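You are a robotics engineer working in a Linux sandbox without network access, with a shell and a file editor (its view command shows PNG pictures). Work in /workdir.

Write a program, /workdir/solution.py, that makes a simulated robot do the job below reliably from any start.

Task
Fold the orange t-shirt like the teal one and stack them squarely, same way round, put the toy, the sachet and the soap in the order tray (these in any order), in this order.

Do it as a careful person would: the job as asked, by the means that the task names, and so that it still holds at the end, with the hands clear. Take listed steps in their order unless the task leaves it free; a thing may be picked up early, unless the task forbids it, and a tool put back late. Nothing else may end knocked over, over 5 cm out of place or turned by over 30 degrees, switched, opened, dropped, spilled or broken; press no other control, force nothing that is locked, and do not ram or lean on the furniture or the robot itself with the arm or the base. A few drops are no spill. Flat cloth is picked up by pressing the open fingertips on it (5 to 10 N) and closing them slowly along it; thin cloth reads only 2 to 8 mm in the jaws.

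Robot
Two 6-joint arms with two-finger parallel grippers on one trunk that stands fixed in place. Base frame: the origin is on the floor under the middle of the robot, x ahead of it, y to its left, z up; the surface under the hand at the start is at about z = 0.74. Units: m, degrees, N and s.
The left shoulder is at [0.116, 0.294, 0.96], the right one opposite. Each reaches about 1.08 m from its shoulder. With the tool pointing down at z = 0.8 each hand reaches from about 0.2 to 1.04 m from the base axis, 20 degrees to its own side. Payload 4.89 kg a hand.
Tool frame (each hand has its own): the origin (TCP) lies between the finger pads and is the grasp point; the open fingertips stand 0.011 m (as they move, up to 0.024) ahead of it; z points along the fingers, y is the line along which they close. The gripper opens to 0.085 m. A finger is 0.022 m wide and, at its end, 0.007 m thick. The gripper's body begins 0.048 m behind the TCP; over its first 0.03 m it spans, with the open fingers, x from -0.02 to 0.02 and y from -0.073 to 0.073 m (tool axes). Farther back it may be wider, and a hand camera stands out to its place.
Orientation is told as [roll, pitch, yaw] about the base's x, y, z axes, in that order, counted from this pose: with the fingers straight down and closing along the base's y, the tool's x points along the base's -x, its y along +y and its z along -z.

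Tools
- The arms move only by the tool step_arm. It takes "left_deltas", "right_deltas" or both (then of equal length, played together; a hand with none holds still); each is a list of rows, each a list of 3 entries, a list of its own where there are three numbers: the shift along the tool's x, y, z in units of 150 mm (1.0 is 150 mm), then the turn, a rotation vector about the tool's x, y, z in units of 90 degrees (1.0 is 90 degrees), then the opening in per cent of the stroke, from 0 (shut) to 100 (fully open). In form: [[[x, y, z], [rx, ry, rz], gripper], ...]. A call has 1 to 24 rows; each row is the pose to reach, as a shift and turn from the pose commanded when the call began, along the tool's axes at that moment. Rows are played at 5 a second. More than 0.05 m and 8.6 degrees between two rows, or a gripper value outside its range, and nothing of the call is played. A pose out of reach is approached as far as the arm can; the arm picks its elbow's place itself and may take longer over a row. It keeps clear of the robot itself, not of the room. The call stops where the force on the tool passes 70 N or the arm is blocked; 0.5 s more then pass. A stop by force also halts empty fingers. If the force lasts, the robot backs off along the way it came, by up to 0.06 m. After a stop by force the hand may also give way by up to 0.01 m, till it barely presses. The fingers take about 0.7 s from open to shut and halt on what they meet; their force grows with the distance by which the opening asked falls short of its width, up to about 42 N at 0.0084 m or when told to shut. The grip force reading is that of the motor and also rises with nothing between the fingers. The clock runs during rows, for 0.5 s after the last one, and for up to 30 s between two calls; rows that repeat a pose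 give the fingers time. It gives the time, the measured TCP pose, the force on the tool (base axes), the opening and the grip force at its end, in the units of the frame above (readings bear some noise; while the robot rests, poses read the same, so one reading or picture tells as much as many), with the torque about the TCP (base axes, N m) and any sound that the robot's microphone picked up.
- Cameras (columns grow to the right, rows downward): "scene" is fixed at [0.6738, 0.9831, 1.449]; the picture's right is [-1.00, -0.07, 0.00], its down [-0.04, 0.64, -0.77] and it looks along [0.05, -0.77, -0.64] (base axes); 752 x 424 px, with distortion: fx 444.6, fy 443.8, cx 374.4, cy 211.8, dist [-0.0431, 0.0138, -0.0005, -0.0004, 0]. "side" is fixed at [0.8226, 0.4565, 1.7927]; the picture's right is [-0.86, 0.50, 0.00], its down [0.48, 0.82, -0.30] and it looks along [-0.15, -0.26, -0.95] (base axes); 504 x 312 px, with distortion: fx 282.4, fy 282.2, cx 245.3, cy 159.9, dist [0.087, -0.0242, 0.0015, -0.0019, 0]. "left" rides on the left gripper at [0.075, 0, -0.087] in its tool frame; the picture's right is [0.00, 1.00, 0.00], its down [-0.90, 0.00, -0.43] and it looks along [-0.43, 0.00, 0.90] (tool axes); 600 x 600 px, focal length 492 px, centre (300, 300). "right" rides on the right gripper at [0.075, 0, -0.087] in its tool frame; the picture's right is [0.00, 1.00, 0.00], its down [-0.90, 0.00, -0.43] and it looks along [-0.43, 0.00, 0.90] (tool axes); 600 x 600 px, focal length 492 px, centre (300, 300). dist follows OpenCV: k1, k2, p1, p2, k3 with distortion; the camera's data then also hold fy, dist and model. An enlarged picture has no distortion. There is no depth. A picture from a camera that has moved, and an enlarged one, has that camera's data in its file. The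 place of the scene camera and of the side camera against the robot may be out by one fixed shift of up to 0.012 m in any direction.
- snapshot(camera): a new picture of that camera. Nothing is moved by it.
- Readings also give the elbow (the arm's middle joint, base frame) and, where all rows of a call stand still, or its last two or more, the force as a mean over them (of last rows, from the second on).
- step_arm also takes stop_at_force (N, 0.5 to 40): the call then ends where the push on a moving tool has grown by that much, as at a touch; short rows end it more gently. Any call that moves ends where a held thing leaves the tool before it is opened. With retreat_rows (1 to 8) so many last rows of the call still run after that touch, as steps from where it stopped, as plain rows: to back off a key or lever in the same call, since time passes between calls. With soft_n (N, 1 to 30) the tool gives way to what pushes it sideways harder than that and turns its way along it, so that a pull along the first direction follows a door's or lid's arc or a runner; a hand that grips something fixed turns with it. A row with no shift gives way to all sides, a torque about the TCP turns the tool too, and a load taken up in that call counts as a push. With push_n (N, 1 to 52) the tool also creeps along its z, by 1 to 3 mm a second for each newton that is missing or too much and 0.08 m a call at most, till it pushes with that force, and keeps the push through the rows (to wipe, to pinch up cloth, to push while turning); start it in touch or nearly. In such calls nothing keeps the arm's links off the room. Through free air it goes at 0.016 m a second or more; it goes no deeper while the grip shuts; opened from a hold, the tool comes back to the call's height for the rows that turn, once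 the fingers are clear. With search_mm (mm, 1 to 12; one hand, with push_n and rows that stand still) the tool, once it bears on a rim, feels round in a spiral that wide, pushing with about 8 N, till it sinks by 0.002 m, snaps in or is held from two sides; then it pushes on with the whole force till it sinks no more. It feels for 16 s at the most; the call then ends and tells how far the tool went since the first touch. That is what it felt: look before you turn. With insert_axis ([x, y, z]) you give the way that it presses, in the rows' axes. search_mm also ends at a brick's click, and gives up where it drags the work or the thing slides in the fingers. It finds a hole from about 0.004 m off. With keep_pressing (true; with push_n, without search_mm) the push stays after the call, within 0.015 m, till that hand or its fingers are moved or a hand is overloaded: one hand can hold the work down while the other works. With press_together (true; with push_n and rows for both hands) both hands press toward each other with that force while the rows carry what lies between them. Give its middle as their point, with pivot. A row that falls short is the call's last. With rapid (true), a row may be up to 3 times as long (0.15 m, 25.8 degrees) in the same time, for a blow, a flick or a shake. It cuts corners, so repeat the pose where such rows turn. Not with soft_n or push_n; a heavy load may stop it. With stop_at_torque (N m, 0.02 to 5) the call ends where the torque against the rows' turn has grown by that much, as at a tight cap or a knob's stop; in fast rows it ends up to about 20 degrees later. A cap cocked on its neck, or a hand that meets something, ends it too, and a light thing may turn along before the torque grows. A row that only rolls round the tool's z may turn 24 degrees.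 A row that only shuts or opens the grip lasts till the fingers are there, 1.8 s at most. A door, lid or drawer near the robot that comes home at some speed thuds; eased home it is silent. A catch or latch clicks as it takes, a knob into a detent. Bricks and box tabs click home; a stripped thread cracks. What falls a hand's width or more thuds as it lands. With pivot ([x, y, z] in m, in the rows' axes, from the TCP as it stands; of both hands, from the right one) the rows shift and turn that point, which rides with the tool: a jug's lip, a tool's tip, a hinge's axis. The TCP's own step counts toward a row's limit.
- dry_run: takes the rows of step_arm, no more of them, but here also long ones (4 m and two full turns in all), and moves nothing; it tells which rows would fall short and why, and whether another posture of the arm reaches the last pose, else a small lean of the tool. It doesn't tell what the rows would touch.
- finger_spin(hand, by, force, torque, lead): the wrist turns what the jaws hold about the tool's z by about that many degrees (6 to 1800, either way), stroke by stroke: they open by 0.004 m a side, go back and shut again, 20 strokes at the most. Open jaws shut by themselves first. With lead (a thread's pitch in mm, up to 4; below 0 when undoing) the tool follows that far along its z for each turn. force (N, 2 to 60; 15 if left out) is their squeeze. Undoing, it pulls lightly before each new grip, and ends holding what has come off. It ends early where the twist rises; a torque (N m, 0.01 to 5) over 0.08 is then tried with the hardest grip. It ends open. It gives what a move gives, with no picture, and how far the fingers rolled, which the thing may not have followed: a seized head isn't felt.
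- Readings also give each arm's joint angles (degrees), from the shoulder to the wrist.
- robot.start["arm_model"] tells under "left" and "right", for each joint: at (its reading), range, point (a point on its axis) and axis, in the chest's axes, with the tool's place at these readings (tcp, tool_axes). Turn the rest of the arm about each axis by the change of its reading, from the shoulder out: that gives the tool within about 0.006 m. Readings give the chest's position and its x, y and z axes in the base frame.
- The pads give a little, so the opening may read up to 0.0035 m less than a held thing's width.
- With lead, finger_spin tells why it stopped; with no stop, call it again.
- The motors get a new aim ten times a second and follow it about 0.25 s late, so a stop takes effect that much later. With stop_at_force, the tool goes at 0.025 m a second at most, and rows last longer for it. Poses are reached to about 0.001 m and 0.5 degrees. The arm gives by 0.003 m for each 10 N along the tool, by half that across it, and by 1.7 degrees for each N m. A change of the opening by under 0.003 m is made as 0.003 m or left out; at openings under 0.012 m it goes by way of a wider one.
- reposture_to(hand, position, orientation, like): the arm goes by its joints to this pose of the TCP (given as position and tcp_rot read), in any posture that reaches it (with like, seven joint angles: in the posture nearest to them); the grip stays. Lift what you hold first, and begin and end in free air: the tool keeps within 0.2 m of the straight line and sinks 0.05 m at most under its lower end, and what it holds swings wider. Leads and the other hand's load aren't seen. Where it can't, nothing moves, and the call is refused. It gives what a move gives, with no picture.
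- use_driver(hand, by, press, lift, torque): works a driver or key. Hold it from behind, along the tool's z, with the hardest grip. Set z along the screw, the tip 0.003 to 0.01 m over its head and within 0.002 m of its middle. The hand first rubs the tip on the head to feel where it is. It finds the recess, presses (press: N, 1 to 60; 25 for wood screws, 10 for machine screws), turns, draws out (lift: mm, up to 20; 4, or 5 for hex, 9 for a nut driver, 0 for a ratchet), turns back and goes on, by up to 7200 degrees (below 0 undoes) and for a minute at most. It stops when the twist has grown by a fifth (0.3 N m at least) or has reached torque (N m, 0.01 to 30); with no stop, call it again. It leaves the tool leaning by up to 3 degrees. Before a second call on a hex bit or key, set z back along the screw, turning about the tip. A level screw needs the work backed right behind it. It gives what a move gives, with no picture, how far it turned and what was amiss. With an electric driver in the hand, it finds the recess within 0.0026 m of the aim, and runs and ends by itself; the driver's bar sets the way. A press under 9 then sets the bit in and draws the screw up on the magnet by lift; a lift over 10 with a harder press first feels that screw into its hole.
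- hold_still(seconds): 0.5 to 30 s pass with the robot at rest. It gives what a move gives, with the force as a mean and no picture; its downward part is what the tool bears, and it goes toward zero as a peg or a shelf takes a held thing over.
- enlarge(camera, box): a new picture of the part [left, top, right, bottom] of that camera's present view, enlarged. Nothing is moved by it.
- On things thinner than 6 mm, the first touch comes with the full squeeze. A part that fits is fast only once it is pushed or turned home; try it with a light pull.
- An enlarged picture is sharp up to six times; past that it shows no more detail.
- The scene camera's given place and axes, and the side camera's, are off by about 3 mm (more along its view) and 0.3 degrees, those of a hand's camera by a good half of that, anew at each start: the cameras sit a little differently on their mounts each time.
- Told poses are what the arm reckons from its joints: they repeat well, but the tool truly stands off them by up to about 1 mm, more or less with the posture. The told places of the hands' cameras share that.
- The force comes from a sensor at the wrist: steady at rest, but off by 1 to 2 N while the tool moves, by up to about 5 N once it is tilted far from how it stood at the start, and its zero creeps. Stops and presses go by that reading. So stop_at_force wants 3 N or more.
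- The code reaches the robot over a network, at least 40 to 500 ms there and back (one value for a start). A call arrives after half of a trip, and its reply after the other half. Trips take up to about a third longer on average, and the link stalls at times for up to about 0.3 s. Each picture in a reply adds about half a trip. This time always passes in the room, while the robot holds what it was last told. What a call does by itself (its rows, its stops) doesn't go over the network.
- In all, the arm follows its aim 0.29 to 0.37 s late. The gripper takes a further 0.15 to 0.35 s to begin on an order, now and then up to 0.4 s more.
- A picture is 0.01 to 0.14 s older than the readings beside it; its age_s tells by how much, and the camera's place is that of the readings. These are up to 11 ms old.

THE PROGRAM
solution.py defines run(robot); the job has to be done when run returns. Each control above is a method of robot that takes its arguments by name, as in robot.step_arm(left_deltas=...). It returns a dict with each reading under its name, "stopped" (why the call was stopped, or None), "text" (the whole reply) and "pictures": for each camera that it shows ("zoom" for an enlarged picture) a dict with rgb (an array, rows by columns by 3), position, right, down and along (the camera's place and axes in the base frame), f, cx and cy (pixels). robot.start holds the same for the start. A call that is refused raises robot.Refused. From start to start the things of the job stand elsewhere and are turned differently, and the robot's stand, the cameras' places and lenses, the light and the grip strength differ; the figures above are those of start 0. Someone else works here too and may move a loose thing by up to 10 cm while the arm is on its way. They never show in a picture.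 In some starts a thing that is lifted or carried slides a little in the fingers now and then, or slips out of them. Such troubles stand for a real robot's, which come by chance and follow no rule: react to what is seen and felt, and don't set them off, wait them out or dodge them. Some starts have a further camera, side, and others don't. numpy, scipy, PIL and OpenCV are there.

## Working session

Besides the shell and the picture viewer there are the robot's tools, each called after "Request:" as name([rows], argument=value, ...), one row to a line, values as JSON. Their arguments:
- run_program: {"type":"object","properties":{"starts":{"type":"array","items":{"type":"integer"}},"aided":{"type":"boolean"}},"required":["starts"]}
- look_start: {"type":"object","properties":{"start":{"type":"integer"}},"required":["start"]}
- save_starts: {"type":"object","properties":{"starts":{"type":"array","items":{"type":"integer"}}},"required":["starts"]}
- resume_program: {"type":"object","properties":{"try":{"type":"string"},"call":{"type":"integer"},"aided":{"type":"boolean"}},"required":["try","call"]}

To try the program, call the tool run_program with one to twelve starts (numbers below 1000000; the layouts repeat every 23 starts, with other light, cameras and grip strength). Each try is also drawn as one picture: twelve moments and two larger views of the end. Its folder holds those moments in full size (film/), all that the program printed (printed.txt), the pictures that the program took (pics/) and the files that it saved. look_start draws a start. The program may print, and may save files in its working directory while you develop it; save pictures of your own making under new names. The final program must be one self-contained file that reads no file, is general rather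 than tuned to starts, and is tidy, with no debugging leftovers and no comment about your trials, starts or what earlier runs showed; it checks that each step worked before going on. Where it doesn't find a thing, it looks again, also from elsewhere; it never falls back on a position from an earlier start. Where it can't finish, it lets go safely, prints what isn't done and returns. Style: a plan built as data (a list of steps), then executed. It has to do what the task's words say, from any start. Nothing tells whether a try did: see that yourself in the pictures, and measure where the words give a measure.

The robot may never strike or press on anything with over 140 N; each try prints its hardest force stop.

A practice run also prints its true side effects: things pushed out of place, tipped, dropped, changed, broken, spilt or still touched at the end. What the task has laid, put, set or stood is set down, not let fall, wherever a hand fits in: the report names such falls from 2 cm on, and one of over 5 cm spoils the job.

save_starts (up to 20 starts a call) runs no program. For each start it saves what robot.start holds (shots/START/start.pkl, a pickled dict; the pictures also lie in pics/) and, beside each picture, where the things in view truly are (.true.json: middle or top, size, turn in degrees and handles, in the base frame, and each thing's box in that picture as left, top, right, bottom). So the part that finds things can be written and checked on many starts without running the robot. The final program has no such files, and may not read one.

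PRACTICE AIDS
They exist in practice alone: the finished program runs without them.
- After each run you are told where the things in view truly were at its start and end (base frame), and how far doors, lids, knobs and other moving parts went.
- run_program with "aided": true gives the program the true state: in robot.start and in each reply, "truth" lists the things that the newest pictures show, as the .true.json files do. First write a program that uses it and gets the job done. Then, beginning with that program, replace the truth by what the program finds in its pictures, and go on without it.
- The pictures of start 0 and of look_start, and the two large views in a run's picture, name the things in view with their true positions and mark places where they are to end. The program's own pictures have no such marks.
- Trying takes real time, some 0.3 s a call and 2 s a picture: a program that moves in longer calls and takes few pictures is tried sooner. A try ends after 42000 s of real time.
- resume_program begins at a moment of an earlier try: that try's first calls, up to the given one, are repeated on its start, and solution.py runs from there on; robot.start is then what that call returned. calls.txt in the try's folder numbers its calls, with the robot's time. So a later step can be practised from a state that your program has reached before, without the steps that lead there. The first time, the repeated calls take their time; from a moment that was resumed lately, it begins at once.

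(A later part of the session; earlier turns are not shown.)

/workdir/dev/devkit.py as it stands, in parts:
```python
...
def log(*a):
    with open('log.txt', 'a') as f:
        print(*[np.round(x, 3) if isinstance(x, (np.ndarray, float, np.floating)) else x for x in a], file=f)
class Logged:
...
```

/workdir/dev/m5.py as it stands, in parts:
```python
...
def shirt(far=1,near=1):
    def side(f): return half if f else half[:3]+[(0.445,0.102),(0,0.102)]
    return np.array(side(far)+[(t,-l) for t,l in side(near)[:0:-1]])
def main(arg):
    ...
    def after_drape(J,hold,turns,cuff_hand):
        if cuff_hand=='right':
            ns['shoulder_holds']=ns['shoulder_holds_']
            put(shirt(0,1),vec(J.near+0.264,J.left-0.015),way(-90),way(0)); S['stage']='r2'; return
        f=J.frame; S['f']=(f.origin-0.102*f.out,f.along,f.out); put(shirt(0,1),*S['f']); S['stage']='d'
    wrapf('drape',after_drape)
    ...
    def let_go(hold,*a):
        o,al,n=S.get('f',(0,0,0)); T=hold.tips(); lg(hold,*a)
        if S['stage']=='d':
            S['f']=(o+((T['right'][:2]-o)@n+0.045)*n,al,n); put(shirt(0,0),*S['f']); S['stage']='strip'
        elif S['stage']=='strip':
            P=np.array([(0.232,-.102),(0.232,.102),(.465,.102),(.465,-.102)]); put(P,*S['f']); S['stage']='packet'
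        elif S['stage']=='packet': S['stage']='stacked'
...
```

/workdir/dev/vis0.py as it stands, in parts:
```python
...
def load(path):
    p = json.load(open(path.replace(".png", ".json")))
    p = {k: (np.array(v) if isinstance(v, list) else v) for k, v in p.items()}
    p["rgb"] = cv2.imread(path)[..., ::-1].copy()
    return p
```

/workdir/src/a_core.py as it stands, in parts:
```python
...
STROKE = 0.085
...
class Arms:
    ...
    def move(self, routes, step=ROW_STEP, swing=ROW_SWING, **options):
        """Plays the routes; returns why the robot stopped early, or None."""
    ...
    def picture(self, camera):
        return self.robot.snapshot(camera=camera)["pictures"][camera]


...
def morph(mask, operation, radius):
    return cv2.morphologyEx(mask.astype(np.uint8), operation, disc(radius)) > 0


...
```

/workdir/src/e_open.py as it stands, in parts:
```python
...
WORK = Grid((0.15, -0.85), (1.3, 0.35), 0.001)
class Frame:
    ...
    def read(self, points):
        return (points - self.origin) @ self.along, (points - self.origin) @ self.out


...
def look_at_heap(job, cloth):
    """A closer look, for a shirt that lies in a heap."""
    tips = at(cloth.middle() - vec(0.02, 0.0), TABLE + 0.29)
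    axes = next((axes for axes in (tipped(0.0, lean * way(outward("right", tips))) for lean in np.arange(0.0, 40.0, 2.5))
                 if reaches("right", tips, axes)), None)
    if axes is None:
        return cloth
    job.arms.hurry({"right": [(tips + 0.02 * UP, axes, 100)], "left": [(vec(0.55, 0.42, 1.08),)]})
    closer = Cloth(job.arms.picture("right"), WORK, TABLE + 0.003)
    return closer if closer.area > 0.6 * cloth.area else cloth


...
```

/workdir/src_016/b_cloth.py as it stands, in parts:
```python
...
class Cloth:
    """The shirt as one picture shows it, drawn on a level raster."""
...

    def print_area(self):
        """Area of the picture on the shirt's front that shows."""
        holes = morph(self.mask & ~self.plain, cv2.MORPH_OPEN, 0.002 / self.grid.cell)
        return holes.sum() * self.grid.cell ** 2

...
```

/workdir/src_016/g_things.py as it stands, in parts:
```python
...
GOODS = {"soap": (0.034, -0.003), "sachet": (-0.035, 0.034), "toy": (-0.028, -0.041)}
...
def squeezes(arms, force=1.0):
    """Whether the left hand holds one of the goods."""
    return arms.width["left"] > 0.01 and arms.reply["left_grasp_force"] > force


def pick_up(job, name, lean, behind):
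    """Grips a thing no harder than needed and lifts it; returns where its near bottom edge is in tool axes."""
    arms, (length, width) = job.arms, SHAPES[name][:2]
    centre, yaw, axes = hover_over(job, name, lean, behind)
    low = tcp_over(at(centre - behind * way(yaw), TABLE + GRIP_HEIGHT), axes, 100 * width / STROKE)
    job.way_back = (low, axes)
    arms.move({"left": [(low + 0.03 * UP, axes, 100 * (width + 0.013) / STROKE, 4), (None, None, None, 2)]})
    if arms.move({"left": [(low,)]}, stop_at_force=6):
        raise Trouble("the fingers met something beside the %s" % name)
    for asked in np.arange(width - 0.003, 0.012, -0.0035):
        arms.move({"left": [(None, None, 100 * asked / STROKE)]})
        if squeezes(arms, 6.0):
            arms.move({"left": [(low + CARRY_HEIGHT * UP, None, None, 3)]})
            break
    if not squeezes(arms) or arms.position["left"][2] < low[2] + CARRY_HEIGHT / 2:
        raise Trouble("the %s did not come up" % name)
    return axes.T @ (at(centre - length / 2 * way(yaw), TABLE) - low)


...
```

View /workdir/dev/t.png

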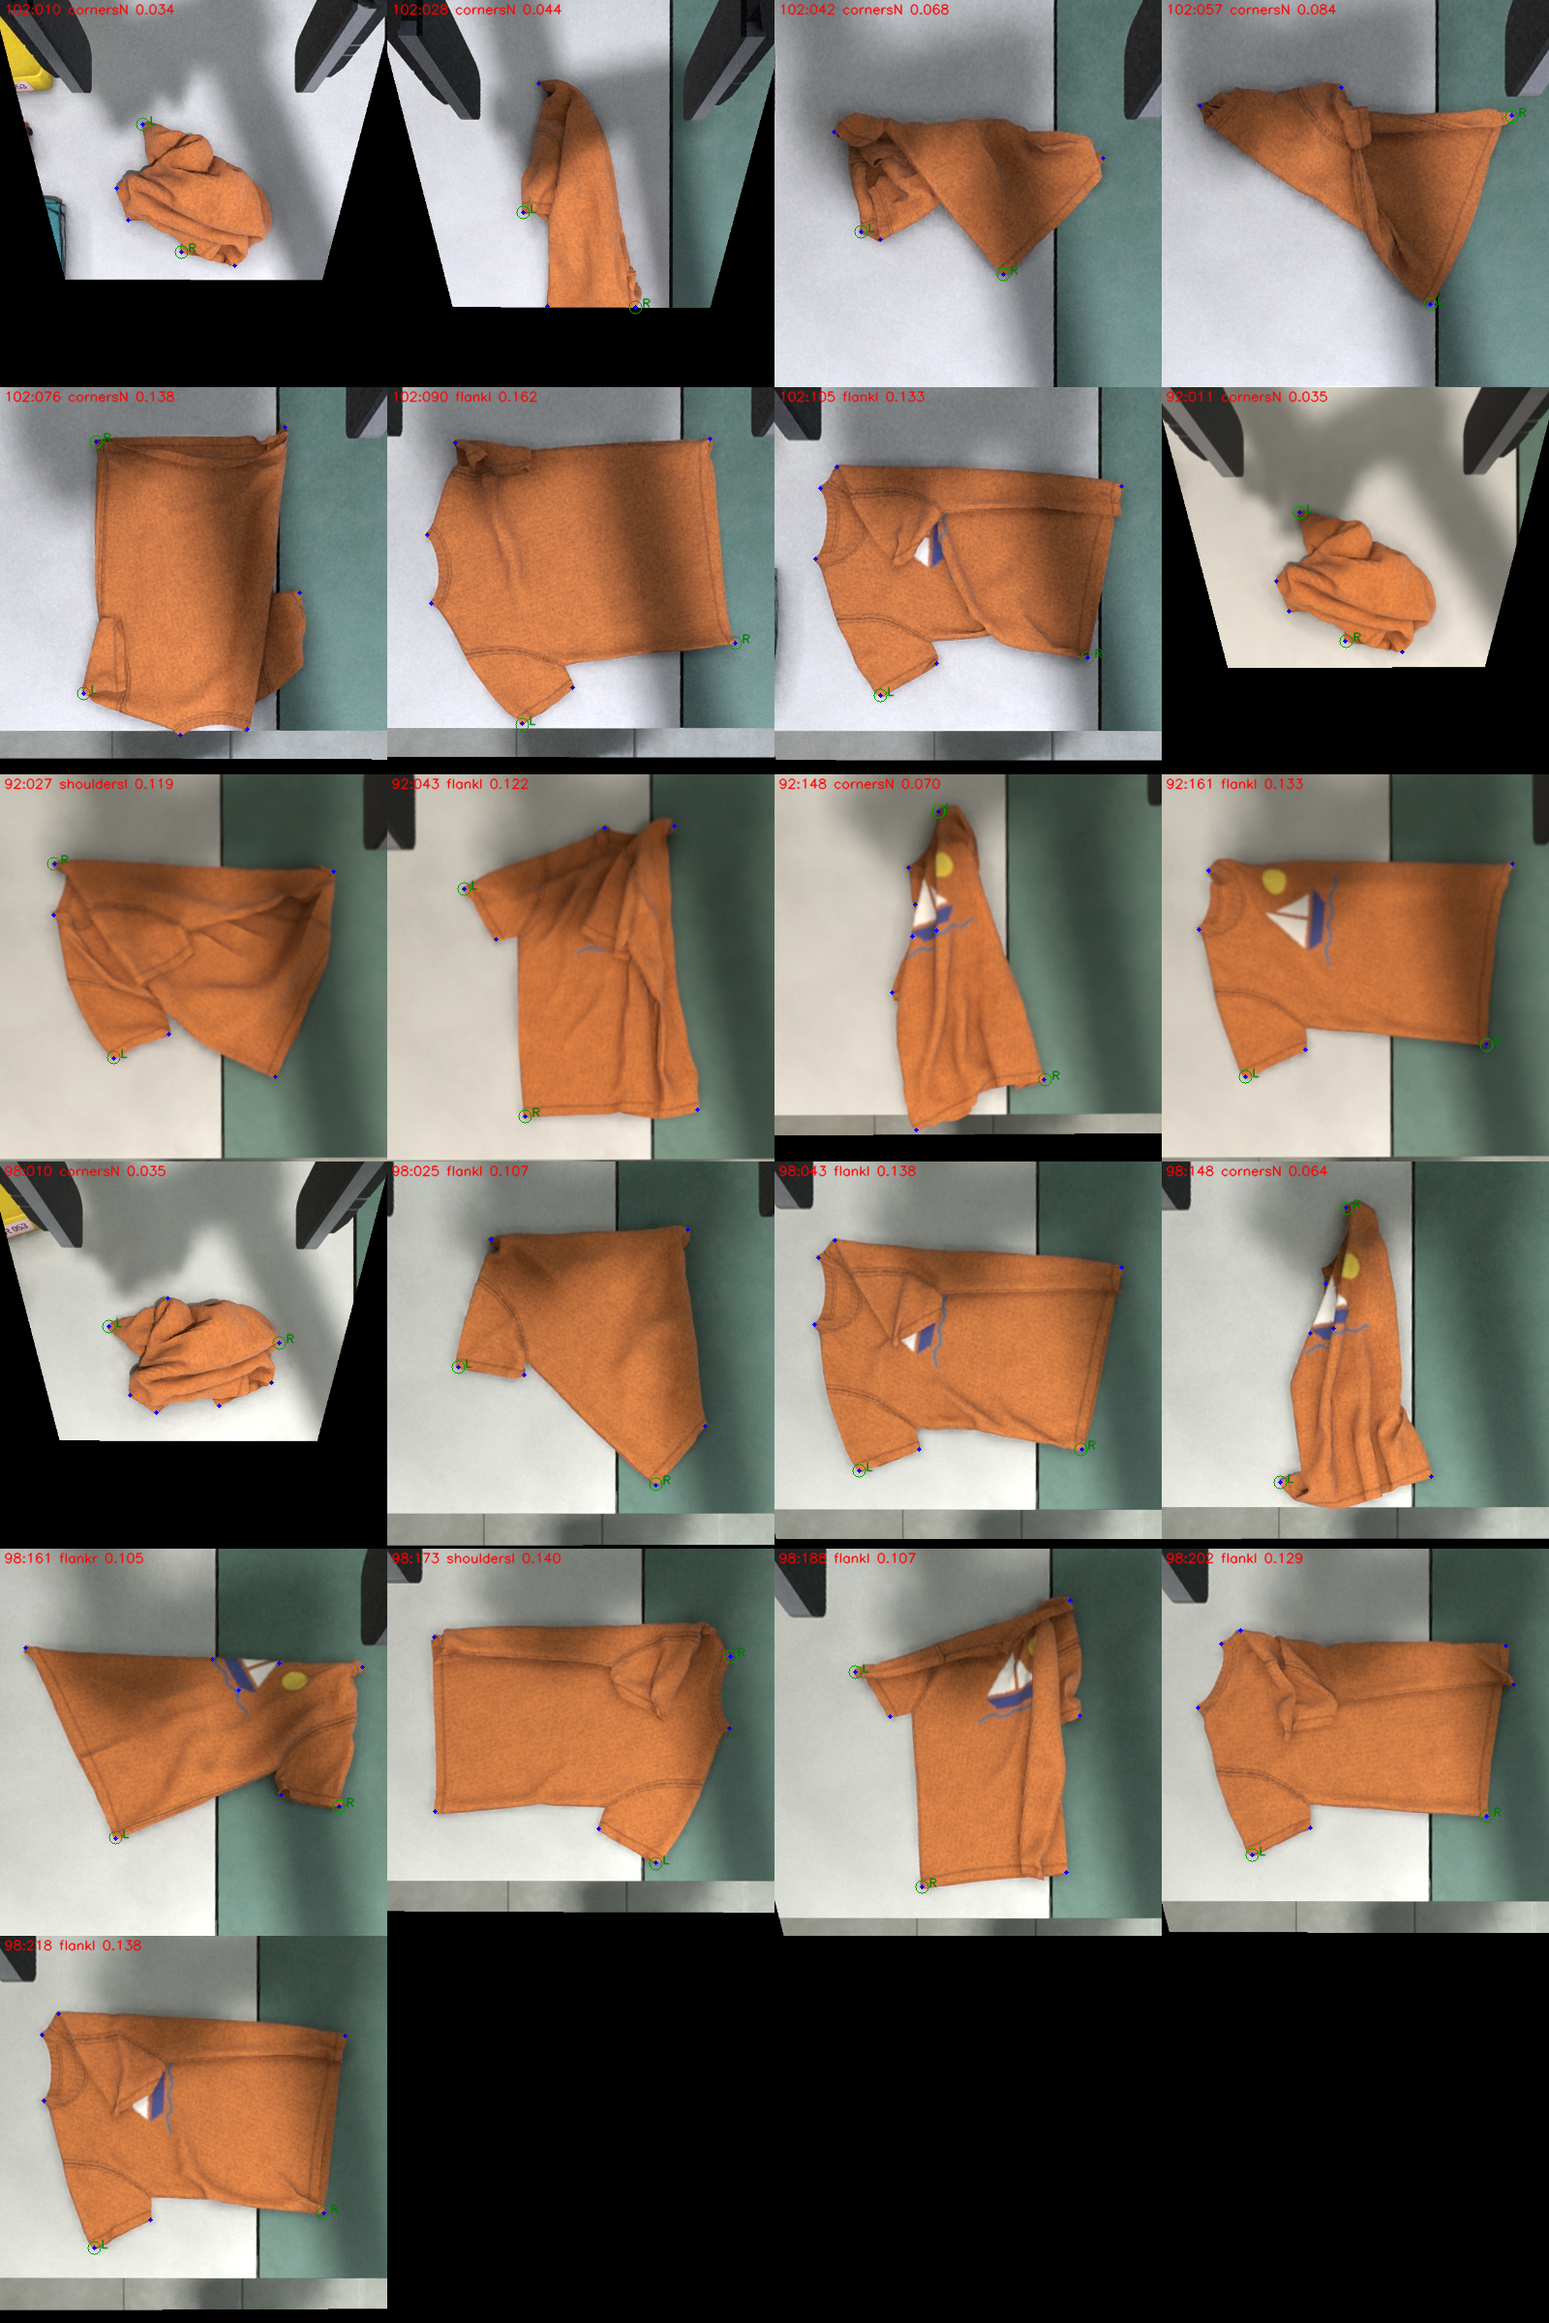

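```bash
cd /workdir; python3 - <<'E'
def sub(f,a,b):
    s=open(f).read(); assert s.count(a)==1,(f,a,s.count(a)); open(f,'w').write(s.replace(a,b))
sub('src/b_cloth.py','''    def print_area(self):''','''    def is_cut_off(self):
        """Whether the cloth runs out of the picture."""
        return np.any(morph(self.mask, cv2.MORPH_DILATE, 2) & ~self.seen)

    def print_area(self):''')
sub('src/e_open.py','return closer if closer.area > 0.6 * cloth.area else cloth','return closer if closer.area > 0.6 * cloth.area and not closer.is_cut_off() else cloth')
sub('src/g_things.py','''        arms.move({"left": [(None, None, 100 * asked / STROKE)]})
        if squeezes(arms, 6.0):''','''        stopped = arms.move({"left": [(None, None, 100 * asked / STROKE)]})
        if not stopped and squeezes(arms, 6.0):''')
E
cat > dev/t14.py <<'E'
exec(open('/workdir/dev/vt.py').read())
for d in sorted(glob.glob('/workdir/runs/01[356]_start*')):
    cnt=0
    for l in open(d+'/log.txt'):
        if re.match(r'\[\d+\] snapshot right',l): cnt+=1
        if l.startswith('HOLD'):
            c=Cloth(load(sorted(glob.glob(d+'/pics/*_right.png'))[cnt]),WORK,0.743)
            if c.is_cut_off(): print(d,cnt,l[:20],c.area)
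E
python3 dev/t14.py
cat > dev/e10.py <<'E'
_run = run; _plan = build_plan
def build_plan():
    p = _plan(); p[1] = p[1]._replace(tries=10); p[4] = p[4]._replace(tries=1); return p
def run(robot):
    if 'mock' in os.getcwd(): GOODS.clear()
    try: _run(Logged(robot))
    except Exception:
        log(traceback.format_exc()); print('EXC')
E
sed -i 's/(0.445,0.102),(0,0.102)/(0.445,0.097),(0,0.097)/; s/f.origin-0.102\*f.out/f.origin-0.097*f.out/; s/(0.232,-.102),(0.232,.102),(.465,.102),(.465,-.102)/(0.232,-.1),(0.232,.1),(.465,.1),(.465,-.1)/' dev/m5.py
dev/build.sh dev/e10.py; python3 dev/m5.py 0 1 2 5 6; MIRROR=1 python3 dev/m5.py 3 6
```

```text
/workdir/runs/013_start23 48 HOLD corners [[0.521 0.070981
/workdir/runs/015_start71 2 HOLD cornersN [[0.60 0.034433
/workdir/runs/016_start102 5 HOLD cornersN [[0.70 0.04384
/workdir/runs/016_start94 2 HOLD cornersN [[0.59 0.034622
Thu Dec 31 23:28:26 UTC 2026
all done
S0; S1; HOLD cornersN ; S1; HOLD flankl ; S2; S3; S4; 
== 0 104
all done
S0; S1; HOLD cornersN ; S1; HOLD flankl ; S2; S3; S4; 
== 1 104
all done
S0; S1; HOLD cornersN ; S1; HOLD flankl ; S2; S3; S4; 
   [65] 4r t=10 ['REACH left row 0 0.197 0.131 -66','REACH left row 1 0.197 0.133 -67']

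== 2 107
all done
S0; S1; HOLD cornersN ; S1; HOLD flankl ; S2; S3; S4; 
   [65] 4r t=10 ['REACH left row 0 0.197 0.133 -65','REACH left row 1 0.197 0.135 -66']

== 5 106
all done
S0; S1; HOLD cornersN ; S1; HOLD flankl ; S2; S3; S4; 
== 6 105
all done
S0; S1; HOLD cornersN ; S1; HOLD flankr ; S1; HOLD shouldersl ; S1; HOLD flankl ; S2; S3; S4; 
== 3 142
all done
S0; S1; HOLD cornersN ; S1; HOLD flankr ; S1; HOLD shouldersl ; S1; HOLD flankl ; S2; S3; S4; 
== 6 144
```

```bash
cd /workdir; ls; ls src dev; wc -l src/*.py solution.py; cat dev/build.sh; cat dev/e10.py
```

```text
__pycache__
dev
pics
runs
shots
solution.py
src
src_009
src_010
src_012
src_013
src_014
src_015
src_016
start0
dev:
big.py
build.sh
cs.py
devkit.py
e1.py
e10.py
e11.py
e2.py
e3.py
e4.py
e5.py
e6.py
e7.py
e8.py
e9.py
env.py
kin.py
lib0.py
looks.py
m.png
m3.py
m3b.py
m5.py
m_left.png
m_right.png
mock.py
mont.py
mont2.py
rd.py
rd12.py
seq.py
stk.py
stk2.py
t.png
t1.png
t1.py
t10.py
t11.py
t12.py
t13.py
t14.py
t2.png
t2.py
t3.py
t4.py
t5.py
t6.py
t7.py
t8.py
t9.py
tile.py
tops.py
vis0.py
vt.py
zc.py

src:
a_core.py
b_boxes.py
b_cloth.py
c_hands.py
d_eyes.py
e_open.py
f_fold.py
g_things.py
h_plan.py
   317 src/a_core.py
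    67 src/b_boxes.py
   144 src/b_cloth.py
   262 src/c_hands.py
    51 src/d_eyes.py
   260 src/e_open.py
   188 src/f_fold.py
   135 src/g_things.py
    87 src/h_plan.py
  1555 solution.py
  3066 total
#!/bin/bash
# build.sh experiment.py : core + devkit + experiment
cd /workdir; cat src/[a-y]_*.py dev/devkit.py "$1" > solution.py; python3 -m py_compile solution.py && date
_run = run; _plan = build_plan
def build_plan():
    p = _plan(); p[1] = p[1]._replace(tries=10); p[4] = p[4]._replace(tries=1); return p
def run(robot):
    if 'mock' in os.getcwd(): GOODS.clear()
    try: _run(Logged(robot))
    except Exception:
        log(traceback.format_exc()); print('EXC')
```

```bash
cd /workdir; cat src/a_*.py src/b_*.py src/c_*.py
```

```text
"""Folds the orange t-shirt, stacks it on the teal one, and puts the soap, the sachet and the toy in the order tray."""

import itertools
import math
from collections import namedtuple
from functools import partial

import cv2
import numpy as np
from scipy import ndimage, optimize
from scipy.spatial.transform import Rotation

HANDS = ("left", "right")
SIDE = {"left": 1.0, "right": -1.0}
OTHER = {"left": "right", "right": "left"}
DOWN = np.diag([-1.0, 1.0, -1.0])
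UP = np.array([0.0, 0.0, 1.0])
TABLE = 0.74
STROKE = 0.085
MIN_STRETCH, MAX_STRETCH = 0.2, 0.808
ROW_STEP, ROW_SWING = 0.046, 7.8


class Trouble(Exception):
    """A step could not be done."""


# ---------------------------------------------------------------- geometry

def vec(*values):
    return np.array(values, float)


def at(xy, z):
    return vec(xy[0], xy[1], z)


def unit(v):
    return np.asarray(v, float) / max(np.linalg.norm(v), 1e-9)


def way(degrees):
    return vec(math.cos(math.radians(degrees)), math.sin(math.radians(degrees)))


def bearing(v):
    return math.degrees(math.atan2(v[1], v[0]))


def wrap(degrees, period=360.0):
    return (degrees + period / 2) % period - period / 2


def across(v):
    return vec(-v[1], v[0])


def tipped(yaw, lean):
    """Tool axes (for many, too): fingers down, turned by yaw, then tipped along a level vector of degrees."""
    yaw, lean = np.asarray(yaw, float), np.asarray(lean, float)
    tip = Rotation.from_rotvec(lean[..., [1, 0, 0]] * vec(1, -1, 0), degrees=True)
    return (tip * Rotation.from_rotvec(yaw[..., None] * UP, degrees=True)).as_matrix() @ DOWN


def tool(yaw=0.0, pitch=0.0):
    return tipped(yaw, pitch * way(yaw))


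def tips_ahead(opening):
    """How far the fingertips stand ahead of the TCP at an opening given in per cent."""
    swing = 0.0376 - STROKE * (1 - opening / 100) / 2
    return math.sqrt(0.0571 ** 2 - swing ** 2) - 0.0325


def tcp_over(tips, axes, opening):
    """TCP position that centres the fingertips on a point, with their lowest edge at its height."""
    sag = 0.009 * np.abs(axes[..., 2, 0]) + (STROKE * opening / 200 + 0.003) * np.abs(axes[..., 2, 1])
    return tips - tips_ahead(opening) * axes[..., 2] + np.asarray(sag)[..., None] * UP


def shoulder(hand):
    return vec(0.06, 0.42 * SIDE[hand], 0.96)


def outward(hand, position):
    return bearing(position[:2] - shoulder(hand)[:2])


class Posture:
    """How an arm stands for each of a number of tool poses: whether it reaches, and balls that cover it."""

    UPPER_ARM, FOREARM = 0.425, 0.392
    RADII = np.array([0.014, 0.02, 0.026] * 2 + [0.03] * 2 + [0.045] * 4 + [0.047] * 3 + [0.046, 0.05, 0.055] + [0.06] * 4)

    def __init__(self, hand, position, axes, opening=100.0):
        position, axes, side = np.reshape(position, (-1, 3)), np.reshape(axes, (-1, 3, 3)), SIDE[hand]
        wrist = position - 0.242 * axes[..., 2] - shoulder(hand)
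        angle = np.arctan2(wrist[:, 1], wrist[:, 0]) + side * np.arcsin(0.134 / np.maximum(np.hypot(*wrist.T[:2]), 0.135))
        ahead = np.stack([np.cos(angle), np.sin(angle), 0 * angle], 1)
        outer = side * np.cross(UP, ahead)
        link = side * np.cross(axes[..., 2], outer)
        bend = np.linalg.norm(link, axis=1)
        joint = wrist - 0.1 * link / np.maximum(bend, 1e-6)[:, None]
        run, rise = np.sum(joint * ahead, 1), joint[:, 2]
        self.stretch = np.hypot(run, rise)
        self.roll = np.degrees(np.arctan2(np.sum(link * axes[..., 1], 1), -np.sum(link * axes[..., 0], 1)))
        self.reached = (self.stretch > MIN_STRETCH) & (self.stretch <= MAX_STRETCH) & (bend > 0.5) & (np.abs(self.roll) < 168)

        cosine = (self.UPPER_ARM ** 2 + self.stretch ** 2 - self.FOREARM ** 2) / (2 * self.UPPER_ARM * self.stretch)
        slope = np.arctan2(rise, run) + np.arccos(np.clip(cosine, -1, 1))
        elbow = self.UPPER_ARM * (np.cos(slope)[:, None] * ahead + np.sin(slope)[:, None] * UP)
        arm = ([joint + shift * outer for shift in (-0.02, 0.06, 0.135)] +
               [(1 - part) * (joint + 0.134 * outer) + part * elbow - 0.007 * outer for part in (0.2, 0.45, 0.7, 1.0)] +
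               [part * elbow - 0.138 * outer for part in (1.0, 0.7, 0.4)])
        half = STROKE * opening / 200
        gripper = np.array([(0, s * y, z) for s in (1, -1) for y, z in ((half + 0.004, 0.008), (half + 0.02, -0.028), (0.05, -0.063))] +
                           [(0.075, y, -0.1) for y in (0.02, -0.02)] + [(0, 0, -back) for back in (0.1, 0.15, 0.2, 0.25)])
        self.balls = np.concatenate([position[:, None] + gripper @ axes.transpose(0, 2, 1), shoulder(hand) + np.stack(arm, 1)], 1)
        room = self.balls[..., 2] - self.RADII - TABLE
        self.fits = self.reached & (np.hypot(*wrist.T[:2]) > 0.25) & (room[:, 6:8].min(1) > 0.014) & (room[:, 8:].min(1) > 0.04)


def gap_between(left, right):
    """Free distance between the two arms, given the balls of their postures."""
    squares = np.sum(left ** 2, -1)[..., :, None] + np.sum(right ** 2, -1)[..., None, :] - 2 * left @ np.swapaxes(right, -1, -2)
    return np.min(np.sqrt(np.maximum(squares, 0)) - Posture.RADII[:, None] - Posture.RADII, axis=(-1, -2))


def reaches(hand, position, axes):
    return Posture(hand, position, axes).reached[0]


def within_reach(hand, position, axes):
    """The position, shifted toward the shoulder or away from it as far as the arm needs."""
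    for _ in range(3):
        stretch = Posture(hand, position, axes).stretch[0]
        excess = stretch - np.clip(stretch, MIN_STRETCH - 0.003, MAX_STRETCH + 0.003)
        position = position - excess * at(way(outward(hand, position)), 0.0)
    return position


def wrist_turn(hand, start, goal):
    """Rotation vector from one pose to another, the way round that the wrist allows."""
    turn = Rotation.from_matrix(start[1].T @ goal[1]).as_rotvec()
    roll = np.diff(Posture(hand, [start[0], goal[0]], [start[1], goal[1]]).roll)[0]
    if abs(turn[2]) > 0.5 and abs(roll - math.degrees(turn[2])) > 180:
        return turn - 2 * math.pi * unit(turn)
    return turn


# ---------------------------------------------------------------- arms

class Arms:
    """Moves the two hands through base-frame waypoints (position, axes, opening)."""

    def __init__(self, robot):
        self.robot = robot
        self.position, self.axes, self.width, self.force = {}, {}, {}, {}
        self.read(robot.start)
        self.opening = {h: 0.0 if self.width[h] < 0.02 else min(100.0, 100 * self.width[h] / STROKE) for h in HANDS}

    def read(self, reply):
        self.reply = reply
        for h in HANDS:
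            self.position[h] = np.array(reply[h + "_position"], float)
            self.axes[h] = Rotation.from_euler("xyz", reply[h + "_tcp_rot"], degrees=True).as_matrix() @ DOWN
            self.width[h] = reply[h + "_width"]
            self.force[h] = np.array(reply[h + "_contact_force"], float)

    def pose(self, hand):
        return self.position[hand], self.axes[hand], self.opening[hand]

    def row(self, hand, pose):
        own = self.axes[hand].T
        shift = own @ (pose[0] - self.position[hand]) / 0.15
        turn = Rotation.from_matrix(own @ pose[1]).as_rotvec(degrees=True) / 90
        return [shift.tolist(), turn.tolist(), float(np.clip(pose[2], 0, 100))]

    def rows_through(self, routes, step, swing):
        """Poses row by row. The hands pass their waypoints together; a fourth entry asks for so many rows."""
        now = {h: self.pose(h) for h in routes}
        poses = {h: [] for h in routes}
        for k in range(max(map(len, routes.values()))):
            count, goal, turn = 1, {}, {}
            for h, route in routes.items():
                point = (tuple(route[k]) if k < len(route) else ()) + (None,) * 4
                goal[h] = tuple(old if new is None else new for old, new in zip(now[h], point))
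                turn[h] = wrist_turn(h, now[h], goal[h])
                count = max(count, point[3] or 1, math.ceil(np.linalg.norm(goal[h][0] - now[h][0]) / step),
                            math.ceil(math.degrees(np.linalg.norm(turn[h])) / swing))
            for h in routes:
                for part in np.arange(1, count + 1) / count:
                    axes = now[h][1] @ Rotation.from_rotvec(part * turn[h]).as_matrix()
                    last = poses[h][-1][0] if poses[h] else self.position[h]
                    shift = within_reach(h, now[h][0] + part * (goal[h][0] - now[h][0]), axes) - last
                    position = last + unit(shift) * min(np.linalg.norm(shift), max(step, ROW_STEP) + 0.003)
                    poses[h].append((position, axes, now[h][2] + part * (goal[h][2] - now[h][2])))
            now = goal
        return poses

    def move(self, routes, step=ROW_STEP, swing=ROW_SWING, **options):
        """Plays the routes; returns why the robot stopped early, or None."""
        poses = self.rows_through(routes, step, swing)
        if step > ROW_STEP or swing > ROW_SWING:
            options["rapid"] = True
        total = len(next(iter(poses.values())))
        size = math.ceil(total / math.ceil(total / 24))
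        for first in range(0, total, size):
            part = {h: rows[first:first + size] for h, rows in poses.items()}
            deltas = {h + "_deltas": [self.row(h, pose) for pose in rows] for h, rows in part.items()}
            self.read(self.robot.step_arm(**deltas, **options))
            if self.reply["stopped"]:
                return self.reply["stopped"]
            for h, rows in part.items():
                self.opening[h] = rows[-1][2]
            if any(np.linalg.norm(self.position[h] - rows[-1][0]) > 0.035 for h, rows in part.items()):
                return "the arm fell short"
        return None

    def hurry(self, routes):
        """Moves empty hands quickly through free air: together, or one after the other where they would meet."""
        parts = [routes]
        if len(routes) == 2:
            poses = self.rows_through(routes, 0.05, 11.0)
            left, right = (Posture(h, *zip(*(pose[:2] for pose in [self.pose(h)] + poses[h]))).balls for h in HANDS)
            gaps = gap_between(left[:, None], right[None])
            least = [np.diagonal(gaps).min(), min(gaps[:, 0].min(), gaps[-1].min()), min(gaps[0].min(), gaps[:, -1].min())]
            orders = [parts] + [[{h: routes[h]} for h in hands] for hands in (HANDS, HANDS[::-1])]
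            parts = orders[int(np.argmax(np.minimum(least, 0.02)))]
        for part in parts:
            why = self.move(part, step=0.10, swing=22.0)
            if why:
                return why
        return None

    def settle(self):
        """Lets a hanging thing stop swinging."""
        self.read(self.robot.hold_still(seconds=1.0))

    def picture(self, camera):
        return self.robot.snapshot(camera=camera)["pictures"][camera]


# ---------------------------------------------------------------- pictures

def project(picture, points):
    """Pixel columns, rows and depths of base-frame points."""
    offset = np.asarray(points, np.float32) - picture["position"].astype(np.float32)
    depth = offset @ picture["along"].astype(np.float32)
    x, y = (offset @ picture[k].astype(np.float32) / np.maximum(depth, 1e-3) for k in ("right", "down"))
    if "dist" in picture:
        k1, k2, p1, p2, k3 = picture["dist"]
        r2 = np.minimum(x * x + y * y, 2.0)
        gain = 1 + r2 * (k1 + r2 * (k2 + r2 * k3))
        x, y = (x * gain + 2 * p1 * x * y + p2 * (r2 + 2 * x * x), y * gain + p1 * (r2 + 2 * y * y) + 2 * p2 * x * y)
    return picture["cx"] + picture["f"] * x, picture["cy"] + picture.get("fy", picture["f"]) * y, depth


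class Grid:
    """A level raster over the table: rows run along x, columns along y."""

    def __init__(self, low, high, cell):
        self.low, self.cell = vec(*low), cell
        self.shape = tuple(int((b - a) / cell) for a, b in zip(low, high))
        self.xy = (self.low + cell * np.stack(np.indices(self.shape), -1)).astype(np.float32)

    def index(self, points):
        return (np.asarray(points) - self.low) / self.cell

    def place(self, indices):
        return self.low + self.cell * np.asarray(indices, float)

    def view(self, picture, z, image=None):
        """The picture (or an image of its size) as it falls on the plane at height z, and where it covers."""
        image = picture["rgb"] if image is None else image
        u, v, depth = project(picture, np.dstack([self.xy, np.full(self.shape, z, np.float32)]))
        seen = (depth > 0.02) & (u > 1) & (v > 1) & (u < image.shape[1] - 1) & (v < image.shape[0] - 1)
        u, v = (np.where(seen, c - 0.5, -9).astype(np.float32) for c in (u, v))
        return cv2.remap(image, u, v, cv2.INTER_LINEAR), seen


# Hue range in degrees, least saturation and least brightness (0 to 1).
COLOURS = {
    "orange": (13, 35, 0.42, 0.08),
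    "teal": (160, 200, 0.33, 0.12),
    "toy": (-16, 10, 0.50, 0.12),
    "soap": (115, 160, 0.35, 0.12),
    "sachet": (245, 295, 0.25, 0.12),
    "tray": (39, 64, 0.50, 0.12),
}


def coloured(rgb, name):
    low, high, saturation, brightness = COLOURS[name]
    hsv = cv2.cvtColor(cv2.GaussianBlur(rgb.astype(np.float32) / 255, (0, 0), 0.8), cv2.COLOR_RGB2HSV)
    return ((hsv[..., 0] - low) % 360 <= high - low) & (hsv[..., 1] > saturation) & (hsv[..., 2] > brightness)


def disc(radius):
    size = 2 * max(1, int(round(radius))) + 1
    return cv2.getStructuringElement(cv2.MORPH_ELLIPSE, (size, size))


def morph(mask, operation, radius):
    return cv2.morphologyEx(mask.astype(np.uint8), operation, disc(radius)) > 0


def largest(mask):
    labels, count = ndimage.label(mask)
    if count == 0:
        return mask
    return labels == 1 + np.argmax(np.bincount(labels.ravel())[1:])


def outline(grid, mask):
    contours, _ = cv2.findContours(mask.astype(np.uint8), cv2.RETR_EXTERNAL, cv2.CHAIN_APPROX_NONE)
    return grid.place(max(contours, key=len)[:, 0, ::-1])


# ---------------------------------------------------------------- solid things in pictures

PILE_TOP = TABLE + 0.04
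PILE_HALF = vec(0.122, 0.1075)

# Length and width of a thing, and the heights over the table between which its colour shows.
SHAPES = {
    "teal": (0.235, 0.210, 0.027, 0.035),
    "tray": (0.150, 0.150, 0.003, 0.035),
    "toy": (0.068, 0.031, 0.008, 0.014),
    "sachet": (0.060, 0.042, 0.004, 0.014),
    "soap": (0.062, 0.038, 0.002, 0.021),
}


class Box:
    """The rectangle round a footprint."""

    def __init__(self, points):
        centre, size, angle = cv2.minAreaRect(np.asarray(points, np.float32))
        self.centre, self.length, self.width = vec(*centre), max(size), min(size)
        self.yaw = wrap(angle if size[0] >= size[1] else angle + 90, 180)

    def corners(self):
        along, aside = way(self.yaw) * self.length / 2, across(way(self.yaw)) * self.width / 2
        return self.centre + np.array([along + aside, along - aside, -along - aside, -along + aside])

    def misfit(self, name):
        length, width = SHAPES[name][:2]
< truncated lines 349-481 >
...0.03:
            return False
        run, depth = self.profile(cuff, sense, length)
        sleeve, armpit, body = (run > 0.03) & (run < 0.075), (run > 0.06) & (run < 0.17), run > span - 0.08
        notch = depth[armpit].max()
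        return (max(depth[sleeve].min() + 0.02, depth[body].max() + 0.012, depth.max() - 0.004, 0.035) < notch < 0.12
                and depth[run > 0.17].min() > -0.012)

    def is_shoulders(self, cuff, collar):
        """Whether the outline runs from a cuff's upper corner over shoulder and neck to the far collar point."""
        span = np.linalg.norm(collar.point - cuff.point)
        sense, length = self.between(cuff, collar)
        if not 0.26 < span < 0.37 or not 0.30 < length < 0.43:
            return False
        run, depth = self.profile(cuff, sense, 0.18)
        if run[-1] < 0.165 or depth.max() > 0.007:
            return False
        _, bulge = self.profile(cuff, sense, length)
        _, armpit = self.profile(cuff, -sense, 0.24)
        _, neck = self.profile(collar, -sense, 0.115)
        return bulge.min() < -0.02 and armpit[10:85].max() > 0.018 and neck.max() > 0.0075

    def collar(self, toward):
        """The two collar points at the end that faces a direction, or None."""
        hull = np.sort(cv2.convexHull(self.rim.astype(np.float32), returnPoints=False)[:, 0])
        for i, j in zip(hull, np.roll(hull, -1)):
            chord = self.rim[j] - self.rim[i]
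            notch = (self.rim[np.arange(i, i + (j - i) % len(self.rim)) % len(self.rim)] - self.rim[i]) @ across(unit(chord))
            if 0.07 < np.linalg.norm(chord) < 0.145 and -across(unit(chord)) @ toward > 0.9 and 0.006 < notch.max() < 0.04:
                return self.rim[[i, j]]
        return None

    def side(self, origin, along, out, start, end):
        """The straight line that best follows one side: a point of it, its direction, and how far the side strays."""
        run, reach = (self.rim - origin) @ along, (self.rim - origin) @ out
        marks = np.arange(start, end, 0.005)
        found = np.array([(t, reach[np.abs(run - t) < 0.004].max()) for t in marks if np.any(np.abs(run - t) < 0.004)])
        if len(found) < max(3, len(marks) // 2):
            raise Trouble("a side of the shirt is not where it should be")
        line = optimize.least_squares(lambda p: p[0] + p[1] * found[:, 0] - found[:, 1],
                                      [np.median(found[:, 1]), 0.0], loss="soft_l1", f_scale=0.002)
        return origin + line.x[0] * out, unit(along + line.x[1] * out), np.abs(line.fun).max()

    def farthest(self, direction):
        return self.rim[np.argmax(self.rim @ direction)]

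    def middle(self):
        return (self.rim.min(0) + self.rim.max(0)) / 2


# ---------------------------------------------------------------- two hands on the cloth

HOVER = 0.085
CLEARANCE = 0.025
SOFT_GRIP = 11.0
SNAG = 15.0
UPRIGHT = vec(0.0, 0.0)
LEANS = np.array([UPRIGHT] + [size * way(d) for size in (5, 10, 15, 20, 26, 32, 40, 48, 56, 64, 72) for d in range(0, 360, 20)])


class Options:
    """Ways for one hand to have its fingertips at a place, cheapest first, without those that the arm cannot take."""

    def __init__(self, hand, tips, opening, yaws, leans, costs, rise=0.0):
        axes = tipped(yaws, leans)
        positions = tcp_over(tips, axes, opening)
        low, raised = (Posture(hand, positions + height * UP, axes, opening) for height in (0.0, rise))
        order = [i for i in np.argsort(costs) if low.fits[i] and raised.reached[i]][:120]
        self.yaws, self.leans, self.costs = yaws[order], leans[order], costs[order]
        self.balls = np.stack([low.balls[order], raised.balls[order]], 1)


def choose(options):
    """For each hand the yaw and lean that cost least and keep the arms clear of each other; None if there are none."""
    if not all(len(own.costs) for own in options.values()):
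        return None
    picks = {h: 0 for h in options}
    if len(options) == 2:
        left, right, least = options["left"], options["right"], math.inf
        for i, own in enumerate(left.costs):
            count = np.searchsorted(right.costs, least - own)
            if count == 0:
                break
            clear = np.flatnonzero(gap_between(left.balls[i], right.balls[:count]).min(1) > CLEARANCE)
            if len(clear):
                least, picks = own + right.costs[clear[0]], {"left": i, "right": clear[0]}
        if least == math.inf:
            return None
    return {h: (options[h].yaws[i], options[h].leans[i]) for h, i in picks.items()}


class CornerPinch:
    """Takes the cloth a little way in from a corner, with the jaws closing across the corner."""

    JAWS_ACROSS, SKEWS = 0, (0, 15, -15, 30, -30, 45, -45, 60, -60)

    def __init__(self, point, out, inset, opening, tilt=0.0):
        self.point, self.out, self.inset, self.opening, self.height = point, out, inset, opening, 0.0015
        self.yaw, self.lean, self.wish = None, None, -tilt * out

    def spot(self):
        return self.point - self.inset * self.out

    def grip(self):
        """The point of the cloth that comes to be between the fingertips."""
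        return self.spot()

    def pose(self, rise=0.0):
        axes = tipped(self.yaw, self.lean)
        return tcp_over(at(self.spot(), TABLE + self.height + rise), axes, self.opening), axes, self.opening

    def closing(self):
        return [(None, None, 0.0)]

    def deepen(self):
        self.inset += 0.004
        self.height -= 0.0007

    def options(self, hand, turn):
        """The ways to take the cloth here if the hand is then to turn by so many degrees."""
        tips = at(self.spot(), TABLE + self.height)
        skew, flip, pitch = np.array(list(itertools.product(self.SKEWS, (0, 180), range(-45, 46, 5))), float).T
        ahead = outward(hand, tips) + 9 * SIDE[hand]
        twist = wrap(bearing(self.out) + self.JAWS_ACROSS + flip + skew - ahead)
        facing = np.array([way(yaw) for yaw in ahead + twist])
        leans = self.wish + (pitch - facing @ self.wish)[:, None] * facing
        costs = ((2 * skew / max(self.SKEWS)) ** 2 + np.sum((leans - self.wish) ** 2, 1) / 20 ** 2
                 + (np.maximum(np.abs(twist), np.abs(twist + turn)) / 155) ** 6)
        return Options(hand, tips, self.opening, ahead + twist, leans, costs, HOVER)

    def rim_near(self, cloth, lane):
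        """How far beyond the expected point the rim runs in a lane through it."""
        offsets = np.zeros((0, 2)) if cloth.rim is None else cloth.rim - self.point
        beyond = offsets @ self.out
        close = (np.abs(beyond) < 0.028) & (np.abs(offsets @ across(self.out)) < lane)
        if not close.any():
            raise Trouble("the shirt is not where it was seen")
        return beyond[close].max()

    def adjust(self, cloth):
        """Moves the pinch to where a close picture shows its place."""
        self.rim_near(cloth, 0.02)
        tips = [t.point for t in cloth.tips() if np.linalg.norm(t.point - self.point) < 0.018 and t.out @ self.out > 0.6]
        self.point = min(tips or [self.point], key=lambda point: np.linalg.norm(point - self.point))


class EdgePinch(CornerPinch):
    """Takes a bite of an edge: the inner finger pins the cloth, the outer one gathers it along the table."""

    JAWS_ACROSS, SKEWS = 90, (0, 10, -10, 20, -20)

    def __init__(self, cloth, through, out, bite, thickness, tilt=0.0):
        offsets = cloth.rim - through
        lane = np.abs(offsets @ across(out)) < 0.01
        if not lane.any():
            raise Trouble("an edge of the shirt is not where it should be")
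        gape = bite + 0.007
        opening = 100 * gape / math.cos(math.radians(tilt)) / STROKE
        super().__init__(through + (offsets[lane] @ out).max() * out, out, bite - gape / 2, opening, tilt)
        self.bite, self.thickness, self.height = bite, thickness, 0.0

    def grip(self):
        return self.point - (self.bite - 0.003) * self.out

    def closing(self):
        axes, route = tipped(self.yaw, self.lean), [(None, None, None)]
        for part in (0.2, 0.4, 0.6, 0.8, 1.0):
            tips = at(self.spot() + part * (self.grip() - self.spot()), TABLE + self.height + part ** 3 * self.thickness / 2)
            route.append((tcp_over(tips, axes, (1 - part) * self.opening), axes, (1 - part) * self.opening))
        return route + [(None, None, 0.0)]

    def deepen(self):
        self.height -= 0.0007

    def adjust(self, cloth):
        self.point = self.point + self.rim_near(cloth, 0.01) * self.out


def plan_pinches(pinches, turns=None):
    """Gives both pinches a yaw and a lean that the arms reach without meeting; returns whether there are any."""
    chosen = choose({h: pinches[h].options(h, turns[h] if turns else 0.0) for h in HANDS})
    for h in chosen or ():
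        pinches[h].yaw, pinches[h].lean = chosen[h]
    return chosen is not None


def heading_of(places):
    """Bearing from the right hand's place to the left hand's."""
    return 90 + wrap(bearing(places["left"] - places["right"]) - 90)


def spots_of(pinches):
    return {h: pinches[h].spot() for h in HANDS}


def bar(centre, height, heading, span):
    """Fingertip places at the two ends of a level line."""
    return {h: at(centre + SIDE[h] * span / 2 * way(heading), TABLE + height) for h in HANDS}


def ways_to_hold(tips, yaws, wishes, before):
    """Yaws and leans for shut hands at these places: as wished and as before, as far as reach and clearance allow."""
    options = {}
    for h in tips:
        ahead = outward(h, tips[h]) + 9 * SIDE[h]
        yaw = ahead + np.clip(yaws[h] - ahead, -155, 155)
        leans = np.vstack([wishes[h], before[h], LEANS])
        costs = np.sum((leans - wishes[h]) ** 2 + 0.5 * (leans - before[h]) ** 2, 1)
        options[h] = Options(h, tips[h], 0.0, np.full(len(leans), yaw), leans, costs)
    return choose(options)


def holding(tips, yaws, wishes, before):
    chosen = ways_to_hold(tips, yaws, wishes, before)
    if chosen is None:
        raise Trouble("the arms cannot carry the shirt there")
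    return chosen


def shut_at(tips, yaw, lean):
    axes = tipped(yaw, lean)
    return tcp_over(tips, axes, 0.0), axes, 0.0


def holders(arms, thickness=0.0006):
    """The hands that are shut on cloth."""
    return [h for h in HANDS if arms.opening[h] < 1 and arms.width[h] > thickness]


class Hold:
    """Both hands with the cloth in them."""

    def __init__(self, arms, pinches):
        self.arms, self.pinches = arms, pinches
        self.grips = {h: pinches[h].grip() for h in HANDS}
        self.yaws, self.leans, self.wishes = ({h: getattr(pinches[h], key) for h in HANDS} for key in ("yaw", "lean", "wish"))

    def tips(self):
        return {h: self.arms.position[h] + tips_ahead(0.0) * self.arms.axes[h][:, 2] for h in HANDS}

    def carry(self, *stations, turns=None, lean=None, **options):
        """Moves the fingertips through the stations, turning and leaning evenly, and checks that both still hold."""
        routes, first = {h: [] for h in HANDS}, dict(self.wishes)
        for k, tips in enumerate(stations, 1):
            for h in HANDS:
                self.yaws[h] += turns[h] / len(stations) if turns else 0.0
                self.wishes[h] = first[h] if lean is None else first[h] + (lean - first[h]) * k / len(stations)
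            for h, (yaw, own) in holding(tips, self.yaws, self.wishes, self.leans).items():
                self.leans[h] = own
                routes[h].append(shut_at(tips[h], yaw, own))
        why = self.arms.move(routes, **options)
        if why and "stop_at_force" not in options:
            raise Trouble("the hands were stopped (%s)" % why)
        if holders(self.arms) != list(HANDS):
            raise Trouble("the shirt slipped out of a hand")

    def swing_to(self, tips, turns, **options):
        """Brings the fingertips to these places by shifting and turning the line between them."""
        start, end = (np.append(sum(ends.values()) / 2, (heading_of(ends), np.linalg.norm((ends["left"] - ends["right"])[:2])))
                      for ends in (self.tips(), tips))
        start[2] = max(start[2], TABLE + 0.08)
        slope = (tips["left"][2] - tips["right"][2]) / 2
        stations = []
        for part in np.linspace(0.0, 1.0, 6):
            x, y, z, heading, span = start + part * (end - start)
            stations.append({h: place + part * slope * SIDE[h] * UP for h, place in bar(vec(x, y), z - TABLE, heading, span).items()})
        self.carry(*stations, turns=turns, lean=UPRIGHT, **options)

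    def let_go(self, sweep=UPRIGHT):
        """Opens the hands and draws them back, first along the cloth by a sweep."""
        arms = self.arms
        arms.move({h: [(None, None, max(42.0, self.pinches[h].opening))] for h in HANDS})
        swept = {h: arms.position[h] + at(sweep, 0.004) for h in HANDS}
        arms.move({h: [(swept[h], None, None, 2)] * int(sweep.any()) + [(swept[h] + 0.045 * UP - 0.04 * arms.axes[h][:, 2],)] for h in HANDS})


def take(arms, pinches, tries):
    """Looks at both places once more from close by, then pinches the cloth there."""
    hover = {h: pinches[h].pose(HOVER) for h in HANDS}
    if arms.hurry({h: [(hover[h][0] - 0.05 * hover[h][1][:, 2], *hover[h][1:]), hover[h]] for h in HANDS}):
        raise Trouble("the hands did not get to the shirt")
    empty, snagged = HANDS, ()
    for attempt in range(tries):
        if attempt:
            arms.move({h: [(None, None, pinches[h].opening)] for h in empty})
            arms.move({h: [pinches[h].pose(HOVER)] for h in empty})
        for h in empty:
            pinch = pinches[h]
            pinch.adjust(Cloth(arms.picture(h), Grid(pinch.point - 0.06, pinch.point + 0.06, 0.0005), TABLE + 0.004))
            if h in snagged:
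                pinch.height += 0.0015
            elif attempt:
                pinch.deepen()
            log("pinch", h, pinch.point, "yaw", pinch.yaw, "lean", pinch.lean)
        stopped = arms.move({h: [pinches[h].pose(rise) for rise in (0.04, 0.008, 0.0)] + pinches[h].closing() for h in empty})
        snagged = [h for h in empty if stopped or np.linalg.norm(arms.force[h][:2]) > SNAG]
        for _ in range(0 if snagged else 2):
            soft = [h for h in holders(arms) if arms.reply[h + "_grasp_force"] < SOFT_GRIP]
            if soft:
                arms.move({h: [(None, None, 100 * (arms.width[h] + 0.011) / STROKE), (None, None, 0.0)] for h in soft})
        empty = [h for h in HANDS if h in snagged or h not in holders(arms, 0.0015)]
        if not empty:
            return Hold(arms, pinches)
    raise Trouble("the fingers did not catch the cloth")


def open_hands(arms, hands=HANDS):
    """Opens the hands just enough to let go of anything and draws them back."""
    arms.move({h: [(None, None, np.clip(100 * (arms.width[h] + 0.007) / STROKE, 38.0, 100.0))] for h in hands})
    arms.move({h: [(arms.position[h] - 0.05 * arms.axes[h][:, 2],)] for h in hands})
```

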